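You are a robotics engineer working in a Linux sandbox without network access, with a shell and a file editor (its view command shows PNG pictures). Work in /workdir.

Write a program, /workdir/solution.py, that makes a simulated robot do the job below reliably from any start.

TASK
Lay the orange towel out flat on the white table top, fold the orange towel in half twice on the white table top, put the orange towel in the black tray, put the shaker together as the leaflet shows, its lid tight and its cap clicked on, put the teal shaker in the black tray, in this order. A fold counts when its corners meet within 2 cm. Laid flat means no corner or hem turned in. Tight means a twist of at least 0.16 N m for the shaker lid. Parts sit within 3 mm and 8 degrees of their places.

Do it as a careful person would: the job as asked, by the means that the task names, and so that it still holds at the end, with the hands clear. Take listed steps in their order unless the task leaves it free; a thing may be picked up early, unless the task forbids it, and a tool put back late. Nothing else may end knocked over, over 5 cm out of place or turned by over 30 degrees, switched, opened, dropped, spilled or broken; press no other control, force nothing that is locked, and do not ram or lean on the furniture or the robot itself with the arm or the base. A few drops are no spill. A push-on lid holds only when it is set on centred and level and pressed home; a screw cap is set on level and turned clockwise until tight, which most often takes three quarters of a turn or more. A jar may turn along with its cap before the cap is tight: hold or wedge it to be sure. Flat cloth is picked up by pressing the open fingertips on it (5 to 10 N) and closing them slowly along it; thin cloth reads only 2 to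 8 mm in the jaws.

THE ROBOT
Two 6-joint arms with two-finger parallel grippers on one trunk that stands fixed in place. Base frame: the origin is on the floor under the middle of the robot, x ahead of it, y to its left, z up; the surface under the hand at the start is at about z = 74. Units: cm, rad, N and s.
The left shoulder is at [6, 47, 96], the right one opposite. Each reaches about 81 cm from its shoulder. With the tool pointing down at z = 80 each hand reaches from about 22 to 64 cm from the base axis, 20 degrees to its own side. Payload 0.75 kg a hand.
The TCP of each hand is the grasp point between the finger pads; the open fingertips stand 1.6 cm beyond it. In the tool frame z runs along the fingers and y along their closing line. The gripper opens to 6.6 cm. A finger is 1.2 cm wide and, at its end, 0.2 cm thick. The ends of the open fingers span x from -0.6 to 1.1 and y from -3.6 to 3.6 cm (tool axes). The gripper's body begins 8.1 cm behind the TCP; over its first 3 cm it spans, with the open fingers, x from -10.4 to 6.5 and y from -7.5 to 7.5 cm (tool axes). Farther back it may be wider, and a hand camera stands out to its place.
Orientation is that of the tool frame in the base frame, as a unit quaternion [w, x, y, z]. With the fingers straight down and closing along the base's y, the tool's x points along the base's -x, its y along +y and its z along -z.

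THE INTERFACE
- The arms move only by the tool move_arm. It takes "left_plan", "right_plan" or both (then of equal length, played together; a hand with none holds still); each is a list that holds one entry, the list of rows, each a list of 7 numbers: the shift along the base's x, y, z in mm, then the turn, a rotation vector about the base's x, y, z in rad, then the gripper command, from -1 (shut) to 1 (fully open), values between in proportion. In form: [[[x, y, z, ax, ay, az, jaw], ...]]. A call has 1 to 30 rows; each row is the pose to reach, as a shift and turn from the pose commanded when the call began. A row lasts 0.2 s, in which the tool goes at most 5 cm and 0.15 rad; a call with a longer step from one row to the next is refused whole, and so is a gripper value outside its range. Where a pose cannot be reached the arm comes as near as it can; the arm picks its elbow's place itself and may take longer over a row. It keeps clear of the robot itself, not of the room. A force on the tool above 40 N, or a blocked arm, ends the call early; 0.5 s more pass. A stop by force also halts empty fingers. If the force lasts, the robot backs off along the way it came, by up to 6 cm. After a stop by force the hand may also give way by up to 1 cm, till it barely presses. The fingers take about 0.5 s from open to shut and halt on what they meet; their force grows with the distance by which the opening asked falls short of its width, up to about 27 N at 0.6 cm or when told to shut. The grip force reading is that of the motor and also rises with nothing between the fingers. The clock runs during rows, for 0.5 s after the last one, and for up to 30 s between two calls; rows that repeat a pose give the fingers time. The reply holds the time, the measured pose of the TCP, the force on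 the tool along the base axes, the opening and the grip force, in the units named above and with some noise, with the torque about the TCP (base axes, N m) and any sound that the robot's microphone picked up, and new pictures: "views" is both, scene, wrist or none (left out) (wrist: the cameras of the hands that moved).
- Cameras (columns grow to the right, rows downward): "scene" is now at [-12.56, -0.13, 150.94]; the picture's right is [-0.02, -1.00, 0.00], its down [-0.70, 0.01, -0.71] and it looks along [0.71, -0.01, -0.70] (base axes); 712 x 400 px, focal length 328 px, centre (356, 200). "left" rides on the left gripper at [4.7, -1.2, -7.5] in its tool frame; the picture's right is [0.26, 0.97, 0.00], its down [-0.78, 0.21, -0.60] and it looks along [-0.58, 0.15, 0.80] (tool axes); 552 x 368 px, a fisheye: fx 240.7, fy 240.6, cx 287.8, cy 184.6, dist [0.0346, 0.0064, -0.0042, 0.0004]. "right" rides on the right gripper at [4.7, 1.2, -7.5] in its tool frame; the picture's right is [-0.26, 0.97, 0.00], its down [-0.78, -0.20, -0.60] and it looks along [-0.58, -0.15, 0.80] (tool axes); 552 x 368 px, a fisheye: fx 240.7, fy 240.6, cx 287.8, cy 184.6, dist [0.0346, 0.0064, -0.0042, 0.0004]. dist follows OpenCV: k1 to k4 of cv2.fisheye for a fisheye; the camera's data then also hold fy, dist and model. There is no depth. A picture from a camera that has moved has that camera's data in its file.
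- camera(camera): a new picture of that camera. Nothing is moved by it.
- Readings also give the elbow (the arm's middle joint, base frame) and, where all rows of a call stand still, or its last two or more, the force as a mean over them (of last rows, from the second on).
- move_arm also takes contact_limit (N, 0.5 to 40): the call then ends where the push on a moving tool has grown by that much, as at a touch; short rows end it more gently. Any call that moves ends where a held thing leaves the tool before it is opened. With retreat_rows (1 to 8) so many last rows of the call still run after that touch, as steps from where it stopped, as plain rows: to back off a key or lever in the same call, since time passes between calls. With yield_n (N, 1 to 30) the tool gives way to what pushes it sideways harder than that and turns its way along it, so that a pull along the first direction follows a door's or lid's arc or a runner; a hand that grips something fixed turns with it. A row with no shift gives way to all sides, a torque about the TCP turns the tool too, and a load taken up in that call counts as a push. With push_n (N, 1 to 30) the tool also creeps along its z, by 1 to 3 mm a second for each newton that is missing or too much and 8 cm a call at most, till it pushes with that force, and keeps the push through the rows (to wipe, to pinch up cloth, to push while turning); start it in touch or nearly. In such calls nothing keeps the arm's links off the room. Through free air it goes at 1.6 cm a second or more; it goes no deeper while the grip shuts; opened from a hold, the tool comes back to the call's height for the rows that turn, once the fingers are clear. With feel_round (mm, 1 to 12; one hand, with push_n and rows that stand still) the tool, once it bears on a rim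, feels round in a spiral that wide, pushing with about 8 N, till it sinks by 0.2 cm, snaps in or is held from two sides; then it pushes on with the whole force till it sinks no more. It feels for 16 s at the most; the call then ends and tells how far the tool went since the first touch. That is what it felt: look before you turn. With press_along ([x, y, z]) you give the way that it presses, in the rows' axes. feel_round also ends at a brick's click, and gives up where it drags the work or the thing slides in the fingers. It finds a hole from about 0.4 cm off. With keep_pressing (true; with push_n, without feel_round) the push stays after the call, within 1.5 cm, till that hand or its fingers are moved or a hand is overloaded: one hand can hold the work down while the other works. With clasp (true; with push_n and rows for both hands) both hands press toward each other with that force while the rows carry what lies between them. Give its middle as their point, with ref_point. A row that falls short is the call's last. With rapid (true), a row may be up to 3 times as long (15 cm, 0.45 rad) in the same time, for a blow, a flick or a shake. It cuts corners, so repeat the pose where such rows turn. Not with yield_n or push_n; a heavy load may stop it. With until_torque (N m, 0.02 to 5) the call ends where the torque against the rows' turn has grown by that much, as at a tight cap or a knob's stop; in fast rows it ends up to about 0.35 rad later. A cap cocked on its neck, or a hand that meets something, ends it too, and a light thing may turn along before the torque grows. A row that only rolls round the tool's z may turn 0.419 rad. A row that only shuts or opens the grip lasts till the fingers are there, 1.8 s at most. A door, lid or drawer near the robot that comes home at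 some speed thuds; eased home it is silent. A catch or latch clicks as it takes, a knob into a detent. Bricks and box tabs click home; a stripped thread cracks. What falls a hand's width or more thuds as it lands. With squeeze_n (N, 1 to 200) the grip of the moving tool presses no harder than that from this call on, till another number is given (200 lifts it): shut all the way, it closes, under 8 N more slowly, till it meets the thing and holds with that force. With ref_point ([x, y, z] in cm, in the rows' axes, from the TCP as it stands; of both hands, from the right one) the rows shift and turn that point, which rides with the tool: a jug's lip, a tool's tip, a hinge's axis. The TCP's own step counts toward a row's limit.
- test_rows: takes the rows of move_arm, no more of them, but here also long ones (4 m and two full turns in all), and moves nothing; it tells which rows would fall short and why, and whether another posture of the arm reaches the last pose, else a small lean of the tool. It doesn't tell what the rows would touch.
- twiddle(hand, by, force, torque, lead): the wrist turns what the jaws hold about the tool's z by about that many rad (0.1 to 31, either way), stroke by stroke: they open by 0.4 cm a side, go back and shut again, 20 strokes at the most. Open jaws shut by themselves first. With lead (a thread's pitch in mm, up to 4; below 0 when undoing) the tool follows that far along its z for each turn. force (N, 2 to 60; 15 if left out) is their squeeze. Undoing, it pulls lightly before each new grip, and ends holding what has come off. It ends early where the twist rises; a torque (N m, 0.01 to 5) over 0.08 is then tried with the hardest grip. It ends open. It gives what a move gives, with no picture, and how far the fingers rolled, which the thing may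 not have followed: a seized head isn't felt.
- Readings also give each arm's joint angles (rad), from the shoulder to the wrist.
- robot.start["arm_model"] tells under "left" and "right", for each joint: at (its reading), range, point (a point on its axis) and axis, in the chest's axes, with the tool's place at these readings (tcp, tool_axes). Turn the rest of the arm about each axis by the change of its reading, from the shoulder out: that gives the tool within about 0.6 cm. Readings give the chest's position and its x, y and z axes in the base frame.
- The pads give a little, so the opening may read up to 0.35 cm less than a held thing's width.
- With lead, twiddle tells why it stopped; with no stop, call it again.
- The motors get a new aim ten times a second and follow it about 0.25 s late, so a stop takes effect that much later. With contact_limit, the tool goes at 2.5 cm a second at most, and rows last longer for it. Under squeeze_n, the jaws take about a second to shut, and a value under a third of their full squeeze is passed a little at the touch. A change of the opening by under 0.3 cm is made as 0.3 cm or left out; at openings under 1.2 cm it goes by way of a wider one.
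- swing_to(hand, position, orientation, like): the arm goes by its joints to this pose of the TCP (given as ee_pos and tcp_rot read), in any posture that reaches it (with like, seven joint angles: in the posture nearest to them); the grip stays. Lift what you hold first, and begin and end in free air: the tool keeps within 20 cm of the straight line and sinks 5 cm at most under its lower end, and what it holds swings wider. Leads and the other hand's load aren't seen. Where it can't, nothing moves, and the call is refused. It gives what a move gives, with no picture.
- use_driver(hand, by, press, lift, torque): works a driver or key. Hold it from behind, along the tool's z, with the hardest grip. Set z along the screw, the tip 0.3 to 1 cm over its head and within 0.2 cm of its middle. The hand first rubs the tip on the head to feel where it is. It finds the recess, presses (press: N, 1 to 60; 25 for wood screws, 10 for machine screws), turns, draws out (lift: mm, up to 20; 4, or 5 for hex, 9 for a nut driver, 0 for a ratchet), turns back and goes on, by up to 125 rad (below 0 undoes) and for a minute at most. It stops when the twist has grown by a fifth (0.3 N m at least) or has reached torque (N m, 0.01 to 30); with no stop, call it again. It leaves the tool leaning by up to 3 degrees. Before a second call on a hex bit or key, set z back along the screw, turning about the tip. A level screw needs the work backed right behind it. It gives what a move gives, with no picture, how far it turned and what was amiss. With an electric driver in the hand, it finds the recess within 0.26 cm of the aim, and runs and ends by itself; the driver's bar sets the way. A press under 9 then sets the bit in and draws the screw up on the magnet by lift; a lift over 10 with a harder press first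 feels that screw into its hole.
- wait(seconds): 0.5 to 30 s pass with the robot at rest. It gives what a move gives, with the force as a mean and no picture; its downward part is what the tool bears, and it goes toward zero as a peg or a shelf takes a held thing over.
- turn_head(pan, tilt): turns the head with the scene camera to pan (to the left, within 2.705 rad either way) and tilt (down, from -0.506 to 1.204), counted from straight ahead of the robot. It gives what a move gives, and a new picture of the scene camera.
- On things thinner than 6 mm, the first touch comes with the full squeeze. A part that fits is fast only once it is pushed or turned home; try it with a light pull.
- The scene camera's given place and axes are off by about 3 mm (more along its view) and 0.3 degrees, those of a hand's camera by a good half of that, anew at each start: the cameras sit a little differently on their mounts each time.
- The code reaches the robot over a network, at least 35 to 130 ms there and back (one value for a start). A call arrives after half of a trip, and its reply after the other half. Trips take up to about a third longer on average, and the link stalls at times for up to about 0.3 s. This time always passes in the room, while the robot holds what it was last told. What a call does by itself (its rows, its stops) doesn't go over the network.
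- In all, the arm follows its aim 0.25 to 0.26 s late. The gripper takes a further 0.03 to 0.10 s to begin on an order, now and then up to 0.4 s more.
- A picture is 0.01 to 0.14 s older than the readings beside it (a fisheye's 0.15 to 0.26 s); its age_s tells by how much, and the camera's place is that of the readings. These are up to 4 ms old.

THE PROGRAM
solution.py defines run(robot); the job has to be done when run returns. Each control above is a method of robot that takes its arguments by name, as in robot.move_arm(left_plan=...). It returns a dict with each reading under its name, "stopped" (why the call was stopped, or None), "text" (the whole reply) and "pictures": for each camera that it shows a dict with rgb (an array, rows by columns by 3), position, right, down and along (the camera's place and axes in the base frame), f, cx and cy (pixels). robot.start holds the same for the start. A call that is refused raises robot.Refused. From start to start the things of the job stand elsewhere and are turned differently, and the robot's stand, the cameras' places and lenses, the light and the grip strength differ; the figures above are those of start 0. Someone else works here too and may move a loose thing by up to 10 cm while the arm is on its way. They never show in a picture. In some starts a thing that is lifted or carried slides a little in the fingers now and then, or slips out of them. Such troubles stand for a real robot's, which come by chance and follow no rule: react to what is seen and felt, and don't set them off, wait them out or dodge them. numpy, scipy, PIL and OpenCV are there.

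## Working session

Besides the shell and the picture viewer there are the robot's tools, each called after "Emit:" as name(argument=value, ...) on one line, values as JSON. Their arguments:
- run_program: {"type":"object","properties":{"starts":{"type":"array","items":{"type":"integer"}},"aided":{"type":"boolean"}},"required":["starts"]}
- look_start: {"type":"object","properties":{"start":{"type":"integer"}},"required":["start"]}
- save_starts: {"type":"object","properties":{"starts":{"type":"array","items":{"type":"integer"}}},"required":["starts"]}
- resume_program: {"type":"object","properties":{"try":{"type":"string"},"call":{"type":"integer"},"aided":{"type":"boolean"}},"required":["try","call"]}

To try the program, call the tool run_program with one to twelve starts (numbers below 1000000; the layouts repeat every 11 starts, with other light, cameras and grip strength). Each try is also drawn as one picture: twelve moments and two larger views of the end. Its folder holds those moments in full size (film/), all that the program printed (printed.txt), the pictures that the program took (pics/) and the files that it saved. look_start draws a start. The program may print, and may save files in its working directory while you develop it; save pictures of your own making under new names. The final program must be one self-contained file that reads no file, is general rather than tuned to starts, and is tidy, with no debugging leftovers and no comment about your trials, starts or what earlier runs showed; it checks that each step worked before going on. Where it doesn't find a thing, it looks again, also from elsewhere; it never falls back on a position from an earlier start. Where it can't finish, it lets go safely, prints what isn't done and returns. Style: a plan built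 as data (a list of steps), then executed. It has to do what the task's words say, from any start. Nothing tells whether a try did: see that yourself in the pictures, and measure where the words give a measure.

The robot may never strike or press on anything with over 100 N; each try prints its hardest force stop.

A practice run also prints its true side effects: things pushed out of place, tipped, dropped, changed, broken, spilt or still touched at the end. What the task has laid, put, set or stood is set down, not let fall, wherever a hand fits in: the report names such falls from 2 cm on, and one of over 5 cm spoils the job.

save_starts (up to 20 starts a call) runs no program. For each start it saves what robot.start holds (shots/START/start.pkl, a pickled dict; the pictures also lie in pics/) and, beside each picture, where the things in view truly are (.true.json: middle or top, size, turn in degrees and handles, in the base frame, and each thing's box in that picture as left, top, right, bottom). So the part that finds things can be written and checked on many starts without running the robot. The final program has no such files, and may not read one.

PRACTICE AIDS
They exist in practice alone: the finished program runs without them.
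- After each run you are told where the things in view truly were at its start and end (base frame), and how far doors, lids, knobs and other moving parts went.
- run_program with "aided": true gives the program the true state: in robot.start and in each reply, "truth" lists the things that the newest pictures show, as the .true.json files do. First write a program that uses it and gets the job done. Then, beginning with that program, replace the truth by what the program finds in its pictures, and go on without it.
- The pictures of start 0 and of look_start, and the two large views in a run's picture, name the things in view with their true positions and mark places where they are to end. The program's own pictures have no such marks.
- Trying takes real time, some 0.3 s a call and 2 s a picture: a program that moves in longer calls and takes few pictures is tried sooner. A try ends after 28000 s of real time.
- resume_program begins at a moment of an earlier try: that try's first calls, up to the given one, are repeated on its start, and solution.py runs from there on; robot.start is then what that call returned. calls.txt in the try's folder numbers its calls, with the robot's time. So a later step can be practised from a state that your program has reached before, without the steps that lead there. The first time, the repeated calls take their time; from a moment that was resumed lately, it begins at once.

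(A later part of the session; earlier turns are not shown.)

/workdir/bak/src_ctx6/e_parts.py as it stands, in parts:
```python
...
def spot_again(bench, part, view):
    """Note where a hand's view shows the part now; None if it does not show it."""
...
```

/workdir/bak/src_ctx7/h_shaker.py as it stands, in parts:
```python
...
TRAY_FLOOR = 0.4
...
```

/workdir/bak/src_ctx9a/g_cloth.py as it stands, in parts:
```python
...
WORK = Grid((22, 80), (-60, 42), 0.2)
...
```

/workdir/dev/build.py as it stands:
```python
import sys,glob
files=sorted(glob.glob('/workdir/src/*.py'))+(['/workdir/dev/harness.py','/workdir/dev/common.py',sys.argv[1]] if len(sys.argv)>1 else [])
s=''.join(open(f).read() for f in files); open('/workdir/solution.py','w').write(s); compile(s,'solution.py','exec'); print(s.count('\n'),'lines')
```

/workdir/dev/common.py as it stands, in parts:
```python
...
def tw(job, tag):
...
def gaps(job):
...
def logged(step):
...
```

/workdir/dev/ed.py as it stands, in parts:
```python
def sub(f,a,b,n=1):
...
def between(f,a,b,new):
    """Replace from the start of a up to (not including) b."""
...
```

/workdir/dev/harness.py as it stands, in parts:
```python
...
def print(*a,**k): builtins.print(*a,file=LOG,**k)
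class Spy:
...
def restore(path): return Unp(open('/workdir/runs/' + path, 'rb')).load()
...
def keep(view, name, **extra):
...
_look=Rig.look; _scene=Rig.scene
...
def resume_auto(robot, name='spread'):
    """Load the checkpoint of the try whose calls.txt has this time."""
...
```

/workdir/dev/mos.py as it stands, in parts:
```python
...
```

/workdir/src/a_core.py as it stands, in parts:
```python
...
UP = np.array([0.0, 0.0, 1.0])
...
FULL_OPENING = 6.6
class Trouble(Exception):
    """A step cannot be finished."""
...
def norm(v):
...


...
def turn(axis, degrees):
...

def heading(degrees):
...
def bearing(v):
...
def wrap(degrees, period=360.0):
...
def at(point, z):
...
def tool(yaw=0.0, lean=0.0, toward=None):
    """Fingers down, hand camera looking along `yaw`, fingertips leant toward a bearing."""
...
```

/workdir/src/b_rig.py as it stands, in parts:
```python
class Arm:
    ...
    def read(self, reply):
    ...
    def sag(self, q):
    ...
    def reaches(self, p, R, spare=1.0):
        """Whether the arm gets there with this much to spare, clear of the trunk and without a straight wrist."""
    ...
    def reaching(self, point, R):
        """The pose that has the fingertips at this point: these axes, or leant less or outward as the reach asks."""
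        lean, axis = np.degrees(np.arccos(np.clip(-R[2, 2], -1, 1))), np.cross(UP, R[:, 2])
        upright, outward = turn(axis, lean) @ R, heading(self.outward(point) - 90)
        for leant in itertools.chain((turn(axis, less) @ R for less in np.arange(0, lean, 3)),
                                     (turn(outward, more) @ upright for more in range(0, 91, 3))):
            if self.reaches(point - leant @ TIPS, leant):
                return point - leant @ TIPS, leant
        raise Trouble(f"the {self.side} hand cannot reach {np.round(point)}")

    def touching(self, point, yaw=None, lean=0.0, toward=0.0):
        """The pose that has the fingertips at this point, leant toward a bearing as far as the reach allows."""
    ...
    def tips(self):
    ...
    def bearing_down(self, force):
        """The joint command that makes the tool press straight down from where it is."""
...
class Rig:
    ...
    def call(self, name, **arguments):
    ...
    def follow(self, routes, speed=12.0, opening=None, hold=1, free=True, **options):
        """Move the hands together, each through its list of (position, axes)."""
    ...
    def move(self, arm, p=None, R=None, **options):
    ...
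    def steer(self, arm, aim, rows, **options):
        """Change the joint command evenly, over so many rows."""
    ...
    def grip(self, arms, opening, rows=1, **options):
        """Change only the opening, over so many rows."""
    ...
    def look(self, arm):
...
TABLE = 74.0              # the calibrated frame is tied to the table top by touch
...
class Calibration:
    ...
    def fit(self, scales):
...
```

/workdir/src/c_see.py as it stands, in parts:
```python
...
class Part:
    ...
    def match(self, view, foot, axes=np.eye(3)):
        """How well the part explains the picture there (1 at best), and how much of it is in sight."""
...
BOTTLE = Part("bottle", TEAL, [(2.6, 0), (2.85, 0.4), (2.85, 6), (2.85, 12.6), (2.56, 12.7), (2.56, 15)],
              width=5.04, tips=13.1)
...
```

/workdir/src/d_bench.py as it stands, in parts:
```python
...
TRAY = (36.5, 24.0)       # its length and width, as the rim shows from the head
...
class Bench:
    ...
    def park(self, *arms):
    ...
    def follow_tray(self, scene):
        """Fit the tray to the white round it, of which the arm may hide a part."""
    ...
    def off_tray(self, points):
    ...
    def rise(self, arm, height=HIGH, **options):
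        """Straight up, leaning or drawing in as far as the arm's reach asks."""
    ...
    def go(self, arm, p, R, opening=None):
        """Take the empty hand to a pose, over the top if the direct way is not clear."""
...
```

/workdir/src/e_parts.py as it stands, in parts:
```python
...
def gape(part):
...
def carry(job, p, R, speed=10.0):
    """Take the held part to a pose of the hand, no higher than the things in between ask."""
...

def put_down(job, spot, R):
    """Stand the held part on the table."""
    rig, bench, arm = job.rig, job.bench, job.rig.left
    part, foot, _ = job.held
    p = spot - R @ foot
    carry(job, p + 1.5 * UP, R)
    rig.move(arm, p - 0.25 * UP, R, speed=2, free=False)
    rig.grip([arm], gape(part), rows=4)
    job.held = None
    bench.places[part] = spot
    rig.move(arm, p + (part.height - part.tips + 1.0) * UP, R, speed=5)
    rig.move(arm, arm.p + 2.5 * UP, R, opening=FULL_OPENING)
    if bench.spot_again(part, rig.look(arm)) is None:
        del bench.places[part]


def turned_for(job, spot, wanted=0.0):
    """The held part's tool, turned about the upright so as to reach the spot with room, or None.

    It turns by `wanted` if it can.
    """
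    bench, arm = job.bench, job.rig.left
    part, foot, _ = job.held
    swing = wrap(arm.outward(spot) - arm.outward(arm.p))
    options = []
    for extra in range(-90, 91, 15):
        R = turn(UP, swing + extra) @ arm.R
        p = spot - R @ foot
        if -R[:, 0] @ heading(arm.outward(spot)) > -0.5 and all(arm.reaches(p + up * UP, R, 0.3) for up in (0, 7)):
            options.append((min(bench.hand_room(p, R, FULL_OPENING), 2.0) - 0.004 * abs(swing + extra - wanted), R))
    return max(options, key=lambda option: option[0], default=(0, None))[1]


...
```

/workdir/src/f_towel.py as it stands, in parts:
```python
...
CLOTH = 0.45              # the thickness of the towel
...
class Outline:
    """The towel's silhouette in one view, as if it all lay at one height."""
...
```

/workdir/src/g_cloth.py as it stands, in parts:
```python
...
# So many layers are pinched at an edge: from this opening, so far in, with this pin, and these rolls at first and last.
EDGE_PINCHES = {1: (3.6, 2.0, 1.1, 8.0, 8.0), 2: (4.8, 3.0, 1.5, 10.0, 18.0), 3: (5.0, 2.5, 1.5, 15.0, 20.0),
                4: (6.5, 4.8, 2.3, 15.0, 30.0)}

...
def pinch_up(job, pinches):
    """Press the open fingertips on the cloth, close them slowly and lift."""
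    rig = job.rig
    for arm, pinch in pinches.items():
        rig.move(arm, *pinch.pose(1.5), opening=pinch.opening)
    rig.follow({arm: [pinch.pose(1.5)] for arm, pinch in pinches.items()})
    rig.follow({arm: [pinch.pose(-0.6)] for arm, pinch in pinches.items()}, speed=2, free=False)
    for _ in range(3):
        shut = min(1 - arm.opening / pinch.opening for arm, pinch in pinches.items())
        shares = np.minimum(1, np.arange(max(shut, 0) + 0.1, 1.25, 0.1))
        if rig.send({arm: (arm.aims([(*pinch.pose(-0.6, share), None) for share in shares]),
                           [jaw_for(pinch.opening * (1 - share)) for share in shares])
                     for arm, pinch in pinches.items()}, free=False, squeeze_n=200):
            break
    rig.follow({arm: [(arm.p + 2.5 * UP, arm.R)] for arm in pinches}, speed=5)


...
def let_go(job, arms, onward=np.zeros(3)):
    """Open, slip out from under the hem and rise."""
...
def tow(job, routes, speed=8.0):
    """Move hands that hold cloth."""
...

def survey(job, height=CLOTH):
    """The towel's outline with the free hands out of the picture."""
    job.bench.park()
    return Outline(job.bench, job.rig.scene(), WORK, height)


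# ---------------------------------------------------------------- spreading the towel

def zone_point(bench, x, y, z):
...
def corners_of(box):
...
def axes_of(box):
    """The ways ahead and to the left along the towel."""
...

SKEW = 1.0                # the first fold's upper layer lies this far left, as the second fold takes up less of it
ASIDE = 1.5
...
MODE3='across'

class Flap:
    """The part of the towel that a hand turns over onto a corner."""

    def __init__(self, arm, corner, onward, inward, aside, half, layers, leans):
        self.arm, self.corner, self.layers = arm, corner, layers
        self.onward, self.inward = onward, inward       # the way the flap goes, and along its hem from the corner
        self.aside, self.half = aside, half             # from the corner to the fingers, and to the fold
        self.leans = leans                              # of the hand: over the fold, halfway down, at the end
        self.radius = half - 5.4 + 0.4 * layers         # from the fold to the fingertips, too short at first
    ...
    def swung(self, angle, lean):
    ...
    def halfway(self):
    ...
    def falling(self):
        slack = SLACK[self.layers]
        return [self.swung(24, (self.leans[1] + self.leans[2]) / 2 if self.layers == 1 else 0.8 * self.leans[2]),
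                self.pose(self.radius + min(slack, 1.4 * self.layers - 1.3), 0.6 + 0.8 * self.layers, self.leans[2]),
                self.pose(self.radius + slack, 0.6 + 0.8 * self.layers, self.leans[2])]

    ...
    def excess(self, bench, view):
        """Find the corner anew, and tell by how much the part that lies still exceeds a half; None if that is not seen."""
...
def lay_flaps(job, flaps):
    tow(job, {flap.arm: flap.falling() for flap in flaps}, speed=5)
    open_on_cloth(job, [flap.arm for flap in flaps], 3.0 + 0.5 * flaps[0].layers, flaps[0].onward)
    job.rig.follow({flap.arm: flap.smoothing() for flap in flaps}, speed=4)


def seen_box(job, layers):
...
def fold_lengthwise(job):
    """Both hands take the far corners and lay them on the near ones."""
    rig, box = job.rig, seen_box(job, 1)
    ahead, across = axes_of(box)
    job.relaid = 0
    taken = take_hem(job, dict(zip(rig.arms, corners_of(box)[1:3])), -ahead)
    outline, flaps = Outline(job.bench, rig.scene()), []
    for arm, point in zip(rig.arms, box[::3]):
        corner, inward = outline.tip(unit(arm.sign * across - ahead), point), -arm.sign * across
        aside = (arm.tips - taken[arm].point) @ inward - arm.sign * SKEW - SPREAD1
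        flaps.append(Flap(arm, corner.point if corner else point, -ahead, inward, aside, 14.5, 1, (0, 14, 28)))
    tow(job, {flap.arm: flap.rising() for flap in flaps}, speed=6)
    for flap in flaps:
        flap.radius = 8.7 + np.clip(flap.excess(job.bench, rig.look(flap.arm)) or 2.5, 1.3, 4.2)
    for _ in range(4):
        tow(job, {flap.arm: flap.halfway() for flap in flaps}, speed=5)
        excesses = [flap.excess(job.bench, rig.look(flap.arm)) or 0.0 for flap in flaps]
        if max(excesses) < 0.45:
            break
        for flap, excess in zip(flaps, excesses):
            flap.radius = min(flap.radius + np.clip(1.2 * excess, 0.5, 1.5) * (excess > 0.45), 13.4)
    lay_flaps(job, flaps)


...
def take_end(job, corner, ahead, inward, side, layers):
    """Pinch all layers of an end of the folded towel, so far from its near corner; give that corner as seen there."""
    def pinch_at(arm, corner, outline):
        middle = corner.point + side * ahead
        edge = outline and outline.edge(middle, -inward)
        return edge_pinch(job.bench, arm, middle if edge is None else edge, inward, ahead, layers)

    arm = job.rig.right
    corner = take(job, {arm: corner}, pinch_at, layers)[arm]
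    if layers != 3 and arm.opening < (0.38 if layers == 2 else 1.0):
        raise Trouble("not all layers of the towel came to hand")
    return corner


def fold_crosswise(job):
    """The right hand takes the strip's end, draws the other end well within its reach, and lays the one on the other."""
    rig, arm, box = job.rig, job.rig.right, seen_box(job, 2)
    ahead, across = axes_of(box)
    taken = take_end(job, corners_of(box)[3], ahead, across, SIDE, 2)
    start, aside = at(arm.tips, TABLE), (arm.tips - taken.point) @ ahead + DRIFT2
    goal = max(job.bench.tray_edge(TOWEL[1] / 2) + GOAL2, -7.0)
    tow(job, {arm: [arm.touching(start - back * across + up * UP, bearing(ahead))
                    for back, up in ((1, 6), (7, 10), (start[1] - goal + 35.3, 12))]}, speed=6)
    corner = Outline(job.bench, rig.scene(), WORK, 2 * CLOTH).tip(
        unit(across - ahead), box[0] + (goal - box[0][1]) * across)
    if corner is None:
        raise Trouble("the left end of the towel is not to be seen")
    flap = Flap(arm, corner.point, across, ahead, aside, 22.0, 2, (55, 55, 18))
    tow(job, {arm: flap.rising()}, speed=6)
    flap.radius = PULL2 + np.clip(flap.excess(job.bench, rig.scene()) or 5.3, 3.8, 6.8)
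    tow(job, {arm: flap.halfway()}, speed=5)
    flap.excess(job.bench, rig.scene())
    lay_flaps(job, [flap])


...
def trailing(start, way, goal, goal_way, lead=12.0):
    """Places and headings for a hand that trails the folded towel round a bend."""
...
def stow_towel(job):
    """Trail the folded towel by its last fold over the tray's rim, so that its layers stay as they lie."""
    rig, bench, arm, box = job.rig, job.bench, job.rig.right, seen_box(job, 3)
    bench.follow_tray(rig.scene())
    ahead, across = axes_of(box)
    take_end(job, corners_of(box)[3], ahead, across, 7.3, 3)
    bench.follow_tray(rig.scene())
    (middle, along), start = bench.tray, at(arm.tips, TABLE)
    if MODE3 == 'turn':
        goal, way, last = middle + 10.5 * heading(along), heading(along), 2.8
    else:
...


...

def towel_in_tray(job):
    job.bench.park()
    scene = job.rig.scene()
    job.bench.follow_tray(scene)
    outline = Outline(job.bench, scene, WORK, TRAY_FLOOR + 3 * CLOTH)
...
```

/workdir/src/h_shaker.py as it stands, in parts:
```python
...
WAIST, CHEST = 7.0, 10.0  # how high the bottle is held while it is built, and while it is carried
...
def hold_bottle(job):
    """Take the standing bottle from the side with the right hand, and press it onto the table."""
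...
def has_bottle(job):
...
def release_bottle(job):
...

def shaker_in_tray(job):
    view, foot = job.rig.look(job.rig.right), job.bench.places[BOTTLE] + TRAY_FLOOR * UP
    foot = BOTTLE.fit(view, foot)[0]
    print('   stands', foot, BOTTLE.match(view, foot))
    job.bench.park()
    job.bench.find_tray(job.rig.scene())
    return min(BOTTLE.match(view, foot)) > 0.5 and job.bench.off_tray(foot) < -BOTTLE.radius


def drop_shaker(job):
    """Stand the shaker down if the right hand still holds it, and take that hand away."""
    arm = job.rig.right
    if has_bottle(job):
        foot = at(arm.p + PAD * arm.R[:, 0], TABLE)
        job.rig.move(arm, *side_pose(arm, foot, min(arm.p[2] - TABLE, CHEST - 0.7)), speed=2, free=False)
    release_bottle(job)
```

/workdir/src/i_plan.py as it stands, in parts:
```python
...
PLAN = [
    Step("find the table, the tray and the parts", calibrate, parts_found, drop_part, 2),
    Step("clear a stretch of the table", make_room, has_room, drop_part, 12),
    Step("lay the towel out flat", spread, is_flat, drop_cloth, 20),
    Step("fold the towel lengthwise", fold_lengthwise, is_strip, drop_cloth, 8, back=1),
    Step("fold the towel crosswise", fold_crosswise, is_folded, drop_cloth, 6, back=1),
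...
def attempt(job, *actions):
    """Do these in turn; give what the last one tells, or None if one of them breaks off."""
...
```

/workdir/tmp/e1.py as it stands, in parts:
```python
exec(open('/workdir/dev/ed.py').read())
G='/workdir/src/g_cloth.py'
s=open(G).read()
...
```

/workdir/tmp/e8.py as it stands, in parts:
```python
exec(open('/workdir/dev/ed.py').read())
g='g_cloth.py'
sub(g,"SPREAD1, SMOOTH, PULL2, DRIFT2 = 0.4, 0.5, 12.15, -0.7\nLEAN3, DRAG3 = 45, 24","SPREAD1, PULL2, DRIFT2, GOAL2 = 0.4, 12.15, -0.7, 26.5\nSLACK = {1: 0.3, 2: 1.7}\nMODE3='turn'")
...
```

View /workdir/tmp/m.png

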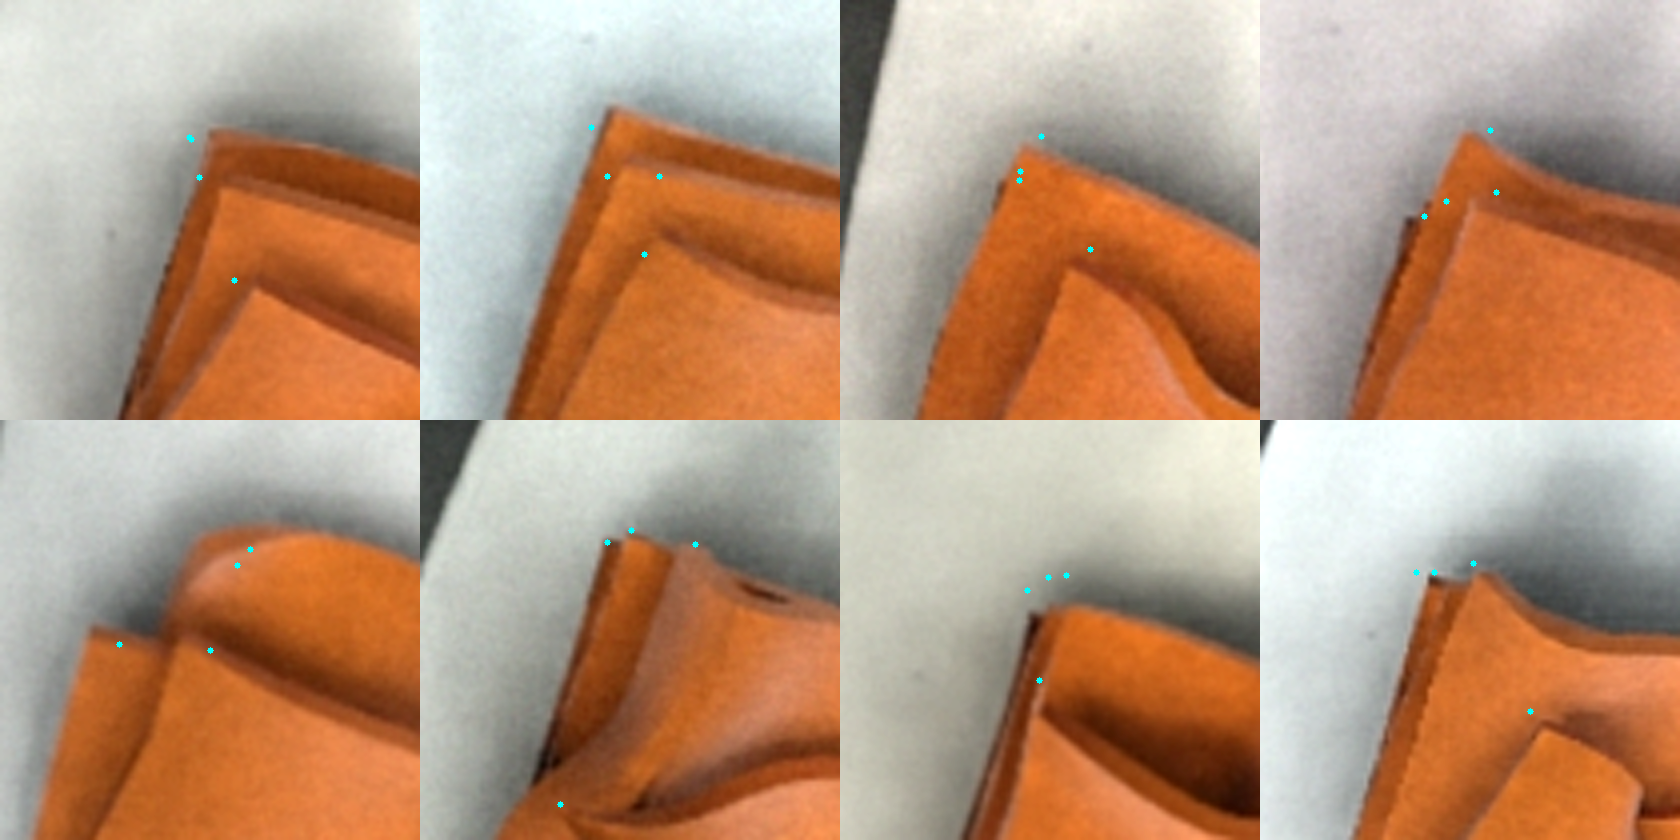

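```bash
cd /workdir && cat dev/ed.py && cat > tmp/e11.py <<'E'
import sys; sys.path.insert(0,'dev')
from ed import *
sub('b_rig.py','''these axes, or leant less or outward as the reach asks."""''','''these axes, or leant otherwise as the reach asks."""''')
sub('b_rig.py','''for more in range(0, 91, 3))):''','''for more in np.r_[0:91:3, -3:-22:-3])):''')
between('e_parts.py','def put_down(job, spot, R):','def turned_for(','''def put_down(job, spot, R):
    """Stand the held part on the table."""
    rig, bench, arm = job.rig, job.bench, job.rig.left
    part, foot, _ = job.held
    p = spot - R @ foot
    carry(job, p + 1.5 * UP, R)
    rig.move(arm, p - 0.25 * UP, R, speed=2, free=False)
    rig.steer(arm, arm.bearing_down(-2.0), 3)
    job.held = None
    bench.places[part] = spot
    for opening in (gape(part), part.width + 0.6, part.width + 0.4):
        rig.grip([arm], opening, rows=4)
        rig.move(arm, p + (part.height - part.tips + 1.0) * UP, R, speed=5)
        rig.move(arm, arm.p + 1.0 * UP, R, opening=FULL_OPENING, hold=3)
        if arm.opening > FULL_OPENING - 1.0:
            break
        rig.move(arm, p + 0.2 * UP, R, speed=3, free=False)       # the part is caught on the fingers
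    if bench.spot_again(part, rig.look(arm)) is None:
        del bench.places[part]


''')
sub('g_cloth.py','''2: (4.8, 3.0, 1.5, 10.0, 18.0), 3: (5.0, 2.5, 1.5, 15.0, 20.0),
                4: (6.5, 4.8, 2.3, 15.0, 30.0)}''','''2: (4.8, 4.1, 2.7, 10.0, 18.0), 3: (5.0, 2.5, 1.5, 15.0, 20.0)}''')
between('g_cloth.py','SKEW = 1.0 ','class Flap:','''SKEW = 1.25               # the first fold's upper layer lies this far left, as the second fold takes up less of it
ASIDE = 1.5
SIDE = 6.0
SPREAD1, PULL2, DRIFT2, GOAL2 = 0.15, 12.7, -0.5, 26.5
SLACK = {1: 1.0, 2: 1.7}


''')
sub('g_cloth.py','''flap.radius = 8.7 + np.clip(flap.excess(job.bench, rig.look(flap.arm)) or 2.5, 1.3, 4.2)''','''flap.radius = 8.25 + 1.1 * np.clip(flap.excess(job.bench, rig.look(flap.arm)) or 2.5, 0.5, 4.2)''')
sub('g_cloth.py','''        slack = SLACK[self.layers]
        return [self.swung(24, (self.leans[1] + self.leans[2]) / 2 if self.layers == 1 else 0.8 * self.leans[2]),
                self.pose(''','''        return [self.swung(24, (self.leans[1] + self.leans[2]) / 2 if self.layers == 1 else 0.8 * self.leans[2])]

    def landing(self):
        slack = SLACK[self.layers]
        return [self.pose(''')
sub('g_cloth.py','''    tow(job, {flap.arm: flap.falling() for flap in flaps}, speed=5)
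''','''    tow(job, {flap.arm: flap.falling() + flap.landing() for flap in flaps}, speed=5)
''')
sub('g_cloth.py','''    if layers != 3 and arm.opening < (0.38 if layers == 2 else 1.0):''','''    if layers == 2 and arm.opening < 0.38:''')
sub('g_cloth.py','''    rig, arm, box = job.rig, job.rig.right, seen_box(job, 2)
    ahead, across = axes_of(box)
    taken''','''    rig, arm, box = job.rig, job.rig.right, seen_box(job, 2)
    if box[:, 0].min() < job.bench.near - 1.5:
        spots = [corner.point + 5.5 * corner.inward for corner in corners_of(box)[1:3]]
        slide(job, dict(zip(rig.arms, spots)), (job.bench.near - box[:, 0].min()) * heading(0), 0.5)
        box = seen_box(job, 2)
    ahead, across = axes_of(box)
    taken''')
sub('g_cloth.py','''    tow(job, {arm: flap.halfway()}, speed=5)
    flap.excess(job.bench, rig.scene())
    lay_flaps(job, [flap])''','''    for stage in (flap.halfway, flap.falling):
        tow(job, {arm: stage()}, speed=5)
        flap.excess(job.bench, rig.scene())
    lay_flaps(job, [flap])''')
sub('g_cloth.py','''def survey(job, height=CLOTH):''','''def slide(job, spots, shift, height):
    """Press the open fingertips down to this height at these spots, {arm: spot}, and draw the towel along as it lies."""
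    yaw = wrap(bearing(shift), 180)

    def poses(share, up):
        return {arm: [arm.touching(at(spot + share * shift, TABLE + up), yaw)] for arm, spot in spots.items()}

    for arm, (pose,) in poses(0, 6.0).items():
        job.bench.go(arm, *pose, opening=5.5)
    job.rig.follow(poses(0, height + 2.0))
    for share in (0, 1):
        job.rig.follow(poses(share, height), speed=2.5, free=False)
    job.rig.follow(poses(1, 6.0), speed=4)


def survey(job, height=CLOTH):''')
between('g_cloth.py','    if MODE3 == ','def towel_in_tray','''    goal = middle + 10.5 * heading(along)
    points, ways = trailing(start + 1.5 * across, -across, goal, heading(along))
    heights = np.minimum(7.5, 2.8 + 2.2 * np.arange(len(points))[::-1])
    tow(job, {arm: [arm.touching(point + up * UP, bearing(way) + 90, 20, bearing(-way))
                    for point, way, up in zip(points, ways, heights)]}, speed=5)
    let_go(job, [arm], 0.7 * heading(along))
    tw(job, 'trailed')
    push_back(job)


def seen_in_tray(job):
    job.bench.park()
    scene = job.rig.scene()
    job.bench.follow_tray(scene)
    return Outline(job.bench, scene, WORK, TRAY_FLOOR + 3 * CLOTH)


def push_back(job):
    """Slide the towel to the near end of the tray, so that the far end is left to the shaker."""
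    points = seen_in_tray(job).points
    if len(points) == 0:
        raise Trouble("the towel is not to be seen")
    middle, axes = job.bench.tray[0], turn(UP, job.bench.tray[1])
    own = (points - middle) @ axes
    tail = own[own[:, 0] < own[:, 0].min() + 7]
    end = np.array([own[:, 0].min(), (tail[:, 1].min() + tail[:, 1].max()) / 2, 0.0])
    shift = [3.2 - TRAY[0] / 2, 0.0, 0.0] - end
    if shift[0] < -1.5:
        slide(job, {job.rig.right: middle + axes @ (end + [4.5, 0.0, 0.0])}, axes @ shift, TRAY_FLOOR + 1.1)


''')
s=open('src/g_cloth.py').read(); s=s[:s.index('def towel_in_tray')]+'''def towel_in_tray(job):
    outline = seen_in_tray(job)
    return 270 < outline.area < 420 and job.bench.off_tray(outline.points).max() < 0.5
'''; open('src/g_cloth.py','w').write(s)
sub('h_shaker.py','''    bench.park()
    if not has_bottle(job):
        hold_bottle(job)
    start =''','''    bench.park()
    if not has_bottle(job):
        if BOTTLE in bench.places and bench.off_tray(bench.places[BOTTLE]) < 0:
            return
        hold_bottle(job)
    start =''')
between('h_shaker.py','def shaker_in_tray(job):','def drop_shaker','''def shaker_in_tray(job):
    bench = job.bench
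    bench.park()
    scene = job.rig.scene()
    bench.follow_tray(scene)
    foot = BOTTLE.fit(scene, bench.places[BOTTLE] + TRAY_FLOOR * UP, reach=2.0)[0]
    print('   stands', foot, BOTTLE.match(scene, foot), bench.off_tray(foot))
    return min(BOTTLE.match(scene, foot)) > 0.5 and bench.off_tray(foot) < -BOTTLE.radius


''')
sub('h_shaker.py','''speed=2, free=False)
    release_bottle(job)
''' if 0 else '''min(arm.p[2] - TABLE, CHEST - 0.7)), speed=2, free=False)
    release_bottle(job)''','''min(arm.p[2] - TABLE, CHEST - 0.7)), speed=2, free=False)
    if arm.q[4] < 0:
        release_bottle(job)''')
E
python3 tmp/e11.py && grep -n "def stow_towel" -A22 src/g_cloth.py
```

```text
def sub(f,a,b,n=1):
    f='/workdir/src/'+f; s=open(f).read(); assert s.count(a)>=1,(f,a); open(f,'w').write(s.replace(a,b) if n==0 else s.replace(a,b,n))
def between(f,a,b,new):
    """Replace from the start of a up to (not including) b."""
    f='/workdir/src/'+f; s=open(f).read(); i=s.index(a); j=s.index(b,i+1) if b else len(s); open(f,'w').write(s[:i]+new+s[j:])
494:def stow_towel(job):
495-    """Trail the folded towel by its last fold over the tray's rim, so that its layers stay as they lie."""
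496-    rig, bench, arm, box = job.rig, job.bench, job.rig.right, seen_box(job, 3)
497-    bench.follow_tray(rig.scene())
498-    ahead, across = axes_of(box)
499-    take_end(job, corners_of(box)[3], ahead, across, 7.3, 3)
500-    bench.follow_tray(rig.scene())
501-    (middle, along), start = bench.tray, at(arm.tips, TABLE)
502-    goal = middle + 10.5 * heading(along)
503-    points, ways = trailing(start + 1.5 * across, -across, goal, heading(along))
504-    heights = np.minimum(7.5, 2.8 + 2.2 * np.arange(len(points))[::-1])
505-    tow(job, {arm: [arm.touching(point + up * UP, bearing(way) + 90, 20, bearing(-way))
506-                    for point, way, up in zip(points, ways, heights)]}, speed=5)
507-    let_go(job, [arm], 0.7 * heading(along))
508-    tw(job, 'trailed')
509-    push_back(job)
510-
511-
512-def seen_in_tray(job):
513-    job.bench.park()
514-    scene = job.rig.scene()
515-    job.bench.follow_tray(scene)
516-    return Outline(job.bench, scene, WORK, TRAY_FLOOR + 3 * CLOTH)
```

```bash
cd /workdir && python3 - <<'E'
import sys; sys.path.insert(0,'dev')
from ed import *
sub('e_parts.py','arm.p + 1.0 * UP, R, opening=FULL_OPENING, hold=3','arm.p + 2.5 * UP, R, opening=FULL_OPENING, hold=2')
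E
cat > dev/towelx.py <<'E'
def peer(job,arm,point,yaw,back,lean,up,name,t):
    R=tool(yaw,lean); p=at(point,TABLE+up)-back*heading(yaw)-R@arm.camera_p
    if not arm.reaches(p,R,0.3): print('   cannot peer',name); return
    if norm(arm.p-p)>16: job.bench.go(arm,p+2*UP,R,opening=FULL_OPENING)
    job.rig.move(arm,p,R,opening=FULL_OPENING,hold=2,speed=10)
    keep(_look(job.rig,arm),name,truth=t)
def closeup(job,tag,full=True):
    rig=job.rig; _scene(rig); t=rig.robot.truth['orange towel']; c=np.array(t['own_corners']); mid=np.array(t.get('centre',c.mean(0))[:2])
    if tag=='f1': groups=[(rig.left,c[c[:,1]>mid[1]],-45,-90),(rig.right,c[c[:,1]<=mid[1]],45,90)]
    elif tag=='f3': groups=[(rig.right,c,job.bench.tray[1]+45,job.bench.tray[1])]
    else: groups=[(rig.left,c,-45,-90)]
    for arm,g,yaw,side in groups:
        if not len(g): continue
        p=g.mean(0); top={'f1':1.6,'f3':3.6}.get(tag,3.0); n='close_%s_%s_'%(tag,arm.side)
        peer(job,arm,p,yaw,0,-6,top+11.5,n+'a',t)
        if not full: continue
        peer(job,arm,p,yaw,4,0,top+10.5,n+'b',t)
        peer(job,arm,p,side,10,0,top+10.5,n+'c',t)
        if tag!='f3': peer(job,arm,p,side,13,25,8.3,n+'d',t)
        job.bench.rise(arm)
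    if tag[:2]=='f2': job.bench.park(rig.left)
def iron(job,up,way):
    rig=job.rig; arm=rig.right; box=seen_box(job,3); ahead,across=axes_of(box); k=box[0]
    if way==0: a,b,yaw,op=k+12*ahead-3.6*across,k-1.0*ahead-3.6*across,bearing(ahead),3.6
    else: a,b,yaw,op=k+10*ahead-7*across,k-0.5*ahead-0.5*across,bearing(ahead)-35,2.5
    pose=lambda p,z: arm.touching(at(p,TABLE+z),yaw)
    job.bench.go(arm,*pose(a,6),opening=op); rig.move(arm,*pose(a,up),speed=4); z=[arm.tips[2]-TABLE]
    rig.move(arm,*pose(b,up),speed=4); z.append(arm.tips[2]-TABLE); rig.move(arm,*pose(b,7),speed=6)
    print('IRON',up,way,np.array(z)); job.bench.park(); tw(job,'ironed')
def cached(robot,k):
    job,_=restore('048_start%d/ck_calibrate.pkl'%k); rig=job.rig; rig.robot=Spy(robot); rig.reply=robot.start
    for arm in rig.arms: arm.read(robot.start); arm.aim=arm.q+arm.sag(arm.q); arm.jaw=1.0
    job.bench.tray=job.bench.tray[:2]
    rig.follow({arm: [((25, 55 * arm.sign, 104), tool())] for arm in rig.arms}, speed=18, opening=FULL_OPENING)
    rig.call("turn_head", pan=0.0, tilt=0.8); job.bench.follow_tray(rig.scene())
    return job
def towel_loop(job,limit,flat=False,way=0,up=2.4):
    rig=job.rig; L=[logged(s) for s in PLAN]
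    def go(i):
        ok=attempt(job,L[i].do,L[i].check)
        if not ok: attempt(job,L[i].tidy)
        return ok
    while rig.reply.get('time',0)<limit:
        if not flat and not go(2): continue
        flat=False
        if go(3) is None: continue
        attempt(job,lambda j: closeup(j,'f1'))
        if gaps(job)[1]>3.5: continue
        for _ in range(3):
            r=go(4)
            if r is not None or gaps(job)[1]>3.5 or gaps(job)[2]<38: break
        if r is None: continue
        attempt(job,lambda j: closeup(j,'f2'))
        if gaps(job)[5]>6.0: continue
        attempt(job,lambda j: iron(j,up,way),lambda j: closeup(j,'f2i'))
        for _ in range(3):
            r=go(5)
            if r is not None or gaps(job)[5]>6.0: break
        if r is not None: attempt(job,lambda j: closeup(j,'f3')); return True
E
cat dev/towelx.py > dev/x16.py; cat >> dev/x16.py <<'E'
def main(robot):
    job=resume_auto(robot); job.bench.tray=job.bench.tray[:2]
    towel_loop(job,robot.start['time']+50,True)
E
python3 dev/build.py dev/x16.py
```

```text
2648 lines
```

Emit:
resume_program(try="048_start25", call=276, aided=true)

```text
start 25: the program ran to its end; ended at 775 s after 142 calls; force stops 1, the hardest at 48 N; side effects: none; picture: runs/052_start25/film.png
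truly, at the start (base frame, cm): orange towel middle [62.2, 12.5, 76.7], its own corners [[65.8, 21.8, 74.3], [59.8, 7.1, 74.3], [56.1, -2.1, 74.3], [67.3, 22.3, 74.4]], 22% lying open; white table top top [59.5, -9.0, 74.0], turned -90.0 degrees; black tray top [50.7, -39.1, 74.4], turned -77.0 degrees; teal shaker middle [51.6, 17.8, 81.5], turned -91.0 degrees; whisk ball middle [35.8, 14.2, 75.8], turned -89.0 degrees; yellow strainer middle [30.7, 30.5, 75.1], turned -76.0 degrees; carry ring middle [43.5, 31.6, 74.4], turned 0.0 degrees; shaker lid middle [60.8, 25.7, 76.3], turned 56.0 degrees; spout cap middle [48.4, 24.9, 74.8], turned 82.0 degrees; orange seal cup middle [41.5, 57.3, 74.6], turned -90.0 degrees; coil spring middle [46.5, 57.2, 74.7], turned -90.0 degrees; orange seal cup middle [41.5, 51.8, 74.6], turned -90.0 degrees; screw bonnet middle [52.5, 57.8, 74.8], turned 90.0 degrees; coil spring middle [46.5, 51.7, 74.7], turned -90.0 degrees; tap body middle [51.8, 90.8, 77.2], turned -90.0 degrees; screw bonnet middle [52.5, 50.8, 74.8], turned 90.0 degrees
truly, at the end (base frame, cm): orange towel middle [48.3, -40.0, 75.6], its own corners [[38.3, -48.1, 75.2], [38.2, -49.3, 76.0], [40.1, -48.3, 76.6], [38.4, -47.3, 74.7]], 28% lying open; white table top top [59.5, -9.0, 74.0], turned -90.0 degrees; black tray top [50.7, -39.1, 74.4], turned -77.0 degrees; teal shaker middle [60.6, 33.3, 81.5], turned -163.0 degrees; whisk ball middle [34.3, 35.7, 75.8], turned -33.0 degrees; yellow strainer middle [30.7, 30.5, 75.1], turned -76.0 degrees; carry ring middle [43.5, 31.6, 74.4], turned 0.0 degrees; shaker lid middle [53.3, 34.8, 76.3], turned 64.0 degrees; spout cap middle [27.7, 35.8, 74.8], turned 68.0 degrees; folded blue t-shirt middle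 [44.5, -72.7, 79.2], turned -90.0 degrees; black tray middle [50.7, -39.1, 75.4], turned -77.0 degrees; folded blue t-shirt middle [44.5, -73.2, 77.1], turned -89.0 degrees; folded blue t-shirt middle [44.5, -72.7, 75.0], turned -91.0 degrees; orange seal cup middle [41.5, 57.3, 74.6], turned -90.0 degrees; orange seal cup middle [41.5, 51.8, 74.6], turned -90.0 degrees; blue tap lever middle [42.7, 44.7, 74.8], turned -90.0 degrees
```

```bash
cd /workdir; python3 tmp/q.py 052 | cut -c1-260; grep -E "IRON|cannot|Trace|Error|trailed" runs/052_start25/log.txt | cut -c1-200; python3 dev/mos.py tmp/m.png 4 0.75 0 $(ls runs/052_start25/v/*close_*.png)
```

```text
== 052_start25
  P [0.25, 0.2] l9.5:3.7 r9.5:3.5 l12.3:0.5 r12.1:-0.0 l12.9:0.1 r12.1:-1.5 
     before_op c300 B(0.1 0.8 z3.2) C-D(1.6 2.0 z2.7) [31.33 22.82 75.69] [ 32.71 -18.24  75.76] lean 28 28 sides [15.05, 44.95, 15.14, 45.36] 
     fold_leng c308 B(-0.9 1.0 z0.8) C-D(-2.2 1.5 z0.9)  <CHECK fold_lengthwise True c308 t566 gaps [1.35 2.66]> <[337] move_arm STOPPED: stopped in row 5 (right hand): the force on th> 
  P [(2, [34.9, -17.2], 18.0, 0, 4.8, 0.45)] 
     pinch_up  c340 B(-0.8 0.6 z0.8) C-D(-2.6 -1.5 z4.3)  r17.4:5.2 r17.9:-0.0 r17.9:0.0 
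     before_op c350 A[28.1  1.7  0.3] B(-0.8 0.6 z0.8) C(-0.5 -0.9 z4.5) D(2.5 -3.0 z4.4) [33.89 -0.83 76.61] lean 11 sides [15.15, 21.93, 15.27, 22.44] 
     fold_cros c357 A[28.2  1.7  0.3] B(-0.9 0.6 z0.8) C(-1.2 0.7 z1.9) D(0.8 -0.7 z2.3)  <CHECK fold_crosswise True c357 t652 gaps [0.32 1.06 1.08 1.39 2.14 2.4> 
     ironed    c377 A[22.1 -1.8 -5.4] B(-0.6 0.0 z-5.6) C(-2.0 -0.4 z-5.2) D(-2.5 -0.9 z-2.1)  
  P [(3, [33.4, -15.4], 20.0, 0, 5.0, 0.8)] 
     pinch_up  c388 A[22.  -2.6 -5.3] B(-0.6 0.0 z-5.4) C(-2.1 -0.5 z-4.9) D(-2.3 -1.1 z-1.8)  
     before_op c393 A[ 41.9 -46.    0.7] B(-0.1 -0.8 z1.2) C(-0.2 -2.0 z2.0) D(1.7 -1.0 z2.6) [ 61.29 -36.45  76.57] lean 5 
     trailed   c397 A[ 41.9 -46.    0.7] B(-0.2 -0.8 z1.2) C(-0.2 -2.0 z2.0) D(1.6 -0.9 z2.6)  
     stow_towe c409 A[ 38.4 -47.3   0.7] B(-0.1 -0.8 z1.2) C(-0.2 -2.0 z2.0) D(1.7 -1.0 z2.6)  <CHECK stow_towel True c409 t762 gaps [0.81 1.2  1.81 1.97 2.01 2.15]> 
IRON 2.4 0 [2.65 1.94]
   cannot peer close_f2i_left_a
   cannot peer close_f2i_left_b
   cannot peer close_f2i_left_c
   cannot peer close_f2i_left_d
>> trailed c397 [[41.7, -46.8, 75.2], [41.7, -48.0, 76.0], [43.5, -46.9, 76.6], [41.9, -46.0, 74.7]] 0.28 77.4 open 6.6 4.47
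```

View /workdir/tmp/m.png

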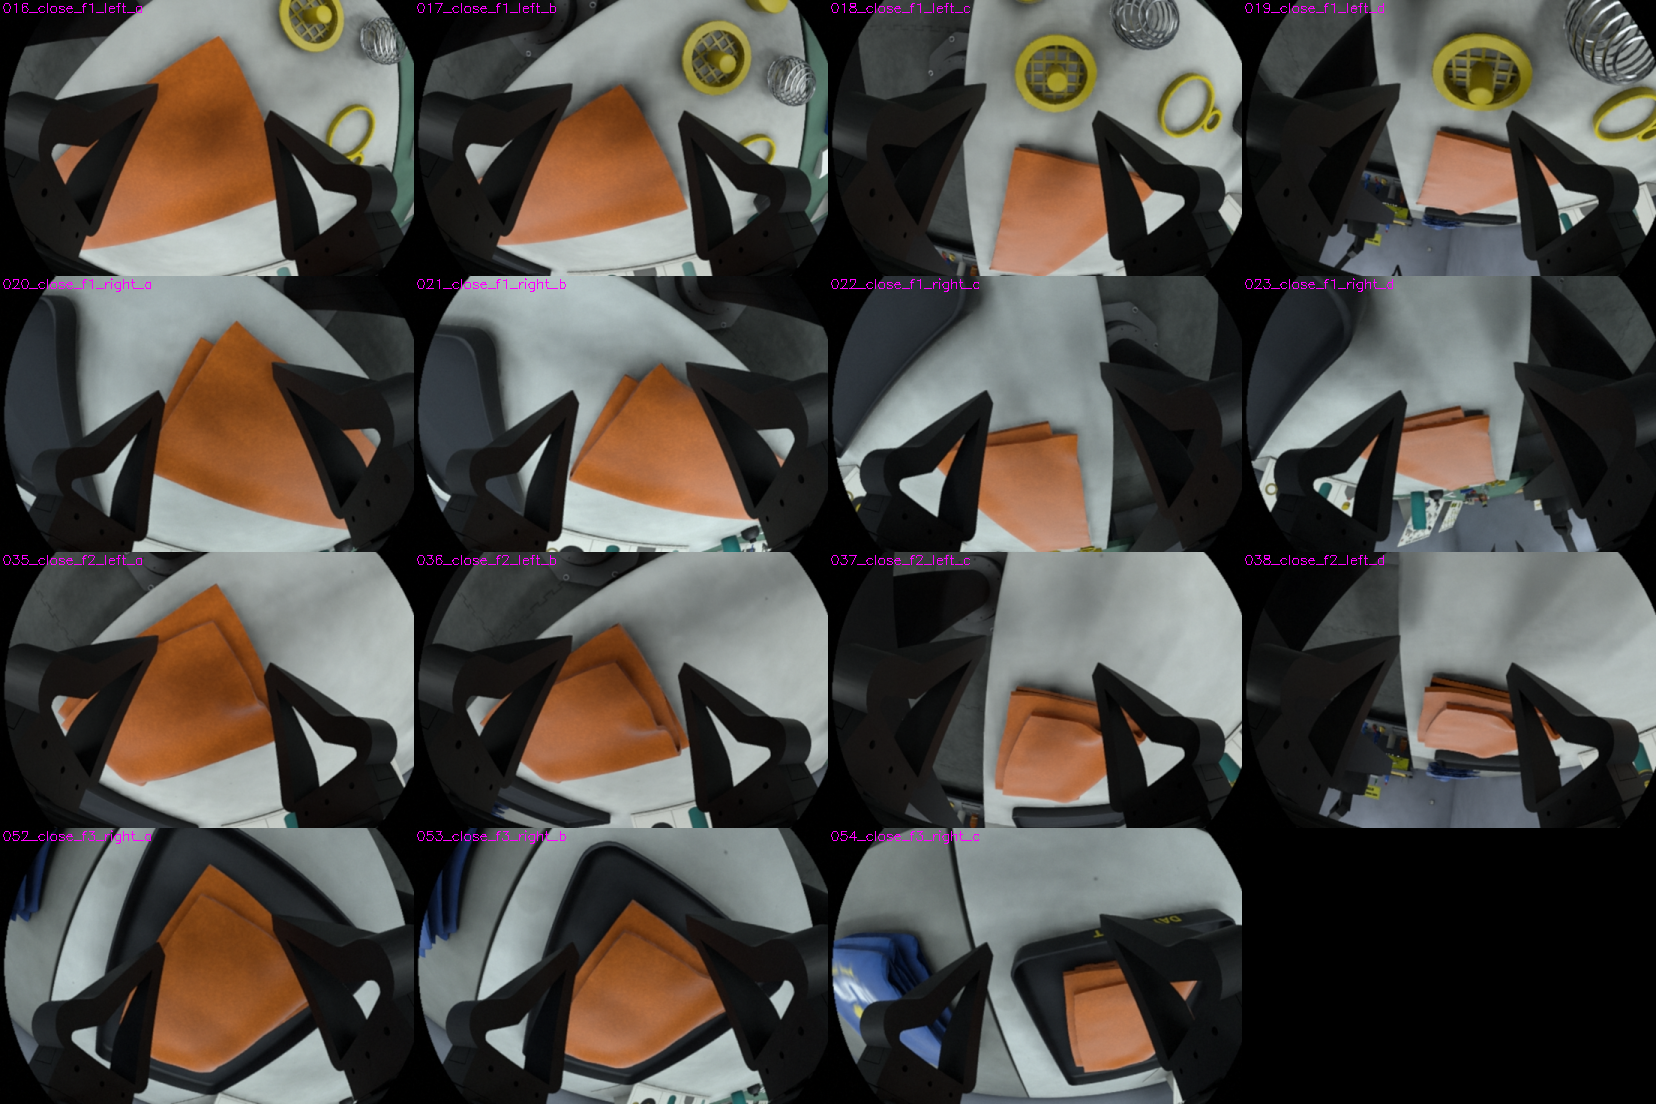

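```bash
cd /workdir; for r in 048 049 050 052; do python3 tmp/q.py $r 2>/dev/null | grep -E "^==|l9\.|l[0-9]+\.[0-9]:|fold_leng" | sed -e 's/<[^>]*>//g' -e 's/sides.*//' | awk '/^==/{s=$2" "$4} /^  P/{p=$0} /fold_leng/{print s, p, $3,$4,$5,$6,$7,$8}' | cut -c1-200; done
```

```text
048_start22    P [0.47, 0.31] l8.7:2.6 r8.7:2.1 l8.7:1.5 r8.7:2.0 l10.2:2.0 r10.2:0.7 l11.7:-0.2 r11.0:0.2  B(-0.1 0.3 z0.9) C-D(0.1 1.6 z2.4)
048_start23    P [0.37, 0.28] l8.7:1.9 r8.7:3.7 l8.7:1.7 r8.7:1.7 l10.2:-0.3 r10.2:0.2  B(2.6 -0.8 z2.6) C-D(0.7 0.9 z1.0)
048_start24    P [0.45, 0.45] l8.7:3.7 r8.7:0.0 l8.7:3.5 r8.7:-2.0 l8.7:1.2 r6.7:-2.1 l8.7:2.1 r4.6:-3.9 l8.7:3.2 r0.7:0.0 l10.2:5.3 r0.7:0.0 l11.7:4.5 r0.7:0.0 l13.2:4.8 r0.7:0.0  B(-1.6 0.0 z0.8) C-
048_start25    P [0.3, 0.38] l8.7:1.9 r8.7:0.0 l8.7:1.7 r8.7:0.5 l10.2:3.7 r9.3:-2.3 l10.2:3.1 r7.0:-1.2 l10.2:2.9 r5.8:-2.0 l10.2:2.9 r3.8:-1.7 l10.2:3.9 r2.1:-4.1 l10.2:4.5 r-2.0:0.0  B(7.6 -3.0 z0.
048_start26    P [0.25, 0.32] l8.7:1.4 r8.7:0.0 l8.7:0.9 r8.7:0.7 l9.8:1.2 r9.5:-0.4 l11.3:3.9 r9.5:0.7 l12.8:5.1 r10.4:1.6 l14.3:4.8 r11.9:2.9 l15.8:3.3 r13.4:4.5 l17.3:1.9 r14.9:5.3  B(-5.9 -1.5 z0.
048_start27    P [0.35, 0.36] l8.7:3.5 r8.7:4.0 l8.7:-0.4 r8.7:1.3 l8.7:-0.5 r10.2:0.2  B(9.1 -1.0 z1.5) C-D(0.7 1.3 z1.2)
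048_start29    P [0.35, 0.54] l8.7:0.0 r8.7:0.0 l8.7:4.7 r8.7:2.1 l10.2:5.1 r10.2:4.1 l11.7:5.9 r11.7:5.1 l13.2:6.3 r13.2:5.9 l14.7:6.9 r14.7:6.9 l16.2:7.1 r16.2:7.3 l17.7:8.3 r17.7:8.1  B(0.8 2.6 z2.
048_start29    P [0.26, 0.4] l8.7:3.3 r8.7:1.8 l8.7:3.1 r8.7:1.1 l10.2:1.4 r10.0:0.6 l11.7:1.8 r10.7:-0.1 l13.2:0.0 r10.7:-0.9 l13.2:0.3 r9.8:-0.1  B(0.1 0.5 z1.1) C-D(-0.3 1.6 z2.0)
048_start30    P [0.34, 0.45] l8.7:2.3 r8.7:2.2 l8.7:1.9 r8.7:1.3 l10.2:0.7 r10.2:0.0 l11.0:0.0 r10.2:0.3  B(0.0 0.2 z1.0) C-D(-0.2 1.5 z1.8)
048_start31    P [0.34, 0.36] l8.7:2.0 r8.7:3.9 l8.7:-0.8 r8.7:1.6 l7.9:-0.3 r8.7:1.5 l7.9:-0.3 r10.2:2.2 l7.9:-0.3 r11.7:1.2 l7.9:-0.5 r13.1:0.2  B(-0.4 -0.4 z1.1) C-D(-0.7 1.6 z0.9)
048_start31    P [0.26, 0.24] l8.7:0.0 r8.7:0.0 l8.7:2.7 r8.7:-1.5 l8.7:1.5 r7.2:-1.6 l8.7:1.6 r5.6:-1.4 l8.7:1.6 r4.2:-3.3 l8.7:2.2 r0.9:0.0 l10.2:4.8 r0.9:0.0 l11.7:6.0 r0.9:0.0  B(10.0 -2.6 z0.9) C
048_start32    P [0.49, 0.3] l8.7:0.0 r8.7:0.0 l8.7:1.0 r8.7:-2.4 l8.7:2.2 r6.3:-2.9 l8.7:0.8 r3.5:0.0 l9.7:1.6 r3.5:0.0 l11.2:2.4 r3.5:0.0 l12.7:3.4 r3.5:0.0 l14.2:4.0 r3.5:-4.1  B(-9.3 -7.8 z0.3) C-
048_start33    P [0.17, 0.2] l8.7:0.0 r8.7:0.0 l8.7:4.0 r8.7:-1.0 l8.7:3.6 r7.7:0.1 l10.2:5.0 r7.7:3.5 l11.7:5.0 r9.2:3.9 l13.2:5.6 r10.7:5.1 l14.7:3.8 r12.2:5.3 l16.2:4.0 r13.7:6.1  B(0.8 -4.4 z0.9) 
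048_start33    P [0.36, 0.26] l8.7:1.9 r8.7:-0.1 l8.7:2.4 r8.7:1.0 l10.2:3.4 r9.9:2.4 l11.7:5.0 r11.4:4.2 l13.2:6.0 r12.9:5.8 l14.7:3.6 r14.4:6.0 l16.2:3.6 r15.9:7.0 l17.7:3.5 r17.4:7.8  B(-7.3 0.5 z0
049_start25 CLOSE='f1   P [0.23, 0.2] l9.5:3.3 r9.5:3.7 l10.5:-0.1 r10.8:0.0  B(1.0 0.1 z0.9) C-D(2.6 1.2 z1.6)
050_start22 0.8   P [0.35, 0.23] l9.5:2.0 r9.5:4.0 l10.7:-0.1 r12.7:0.1  B(-0.1 1.0 z1.2) C-D(-0.8 1.4 z1.0)
050_start23 1.8   P [0.25, 0.4] l9.5:4.2 r9.5:0.8 l12.9:-0.2 r10.0:-1.4  B(0.4 0.5 z1.0) C-D(-2.3 1.3 z0.5)
050_start24 0.8   P [0.35, 0.28] l9.5:2.5 r9.5:2.2 l11.2:-0.1 r10.9:-0.0  B(-1.4 0.8 z1.4) C-D(-0.9 0.9 z1.0)
050_start27 1.8   P [0.29, 0.29] l9.5:4.5 r9.5:1.3 l12.9:0.2 r10.0:-0.2  B(-0.1 0.7 z1.0) C-D(-1.6 1.1 z0.3)
050_start29 1.8   P [0.39, 0.45] l9.5:3.9 r9.5:1.8 l12.6:-0.1 r10.5:0.1  B(0.2 0.9 z1.1) C-D(0.0 1.4 z2.3)
050_start30 0.8   P [0.45, 0.49] l9.5:3.5 r9.5:1.9 l12.2:-0.3 r10.6:-0.3  B(-0.4 0.3 z2.2) C-D(-0.9 1.8 z0.5)
050_start31 1.8   P [0.26, 0.34] l9.5:4.2 r9.5:1.8 l12.9:1.2 r10.5:-0.3 l13.4:1.0 r10.5:-0.3 l13.4:1.1 r10.5:-0.6 l13.4:0.7 r10.5:-0.2  B(0.2 0.8 z0.8) C-D(-0.2 0.4 z1.8)
050_start32 0.8   P [0.33, 0.59] l9.5:4.1 r9.5:3.7 l12.8:0.0 r12.4:-0.0  B(0.2 0.5 z1.2) C-D(-0.8 1.1 z1.3)
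050_start33 1.8   P [0.26, 0.4] l9.5:4.1 r9.5:1.5 l12.8:-0.2 r10.2:0.1  B(0.3 0.4 z1.3) C-D(-0.5 0.9 z2.2)
052_start25    P [0.25, 0.2] l9.5:3.7 r9.5:3.5 l12.3:0.5 r12.1:-0.0 l12.9:0.1 r12.1:-1.5  B(-0.9 1.0 z0.8) C-D(-2.2 1.5 z0.9)
```

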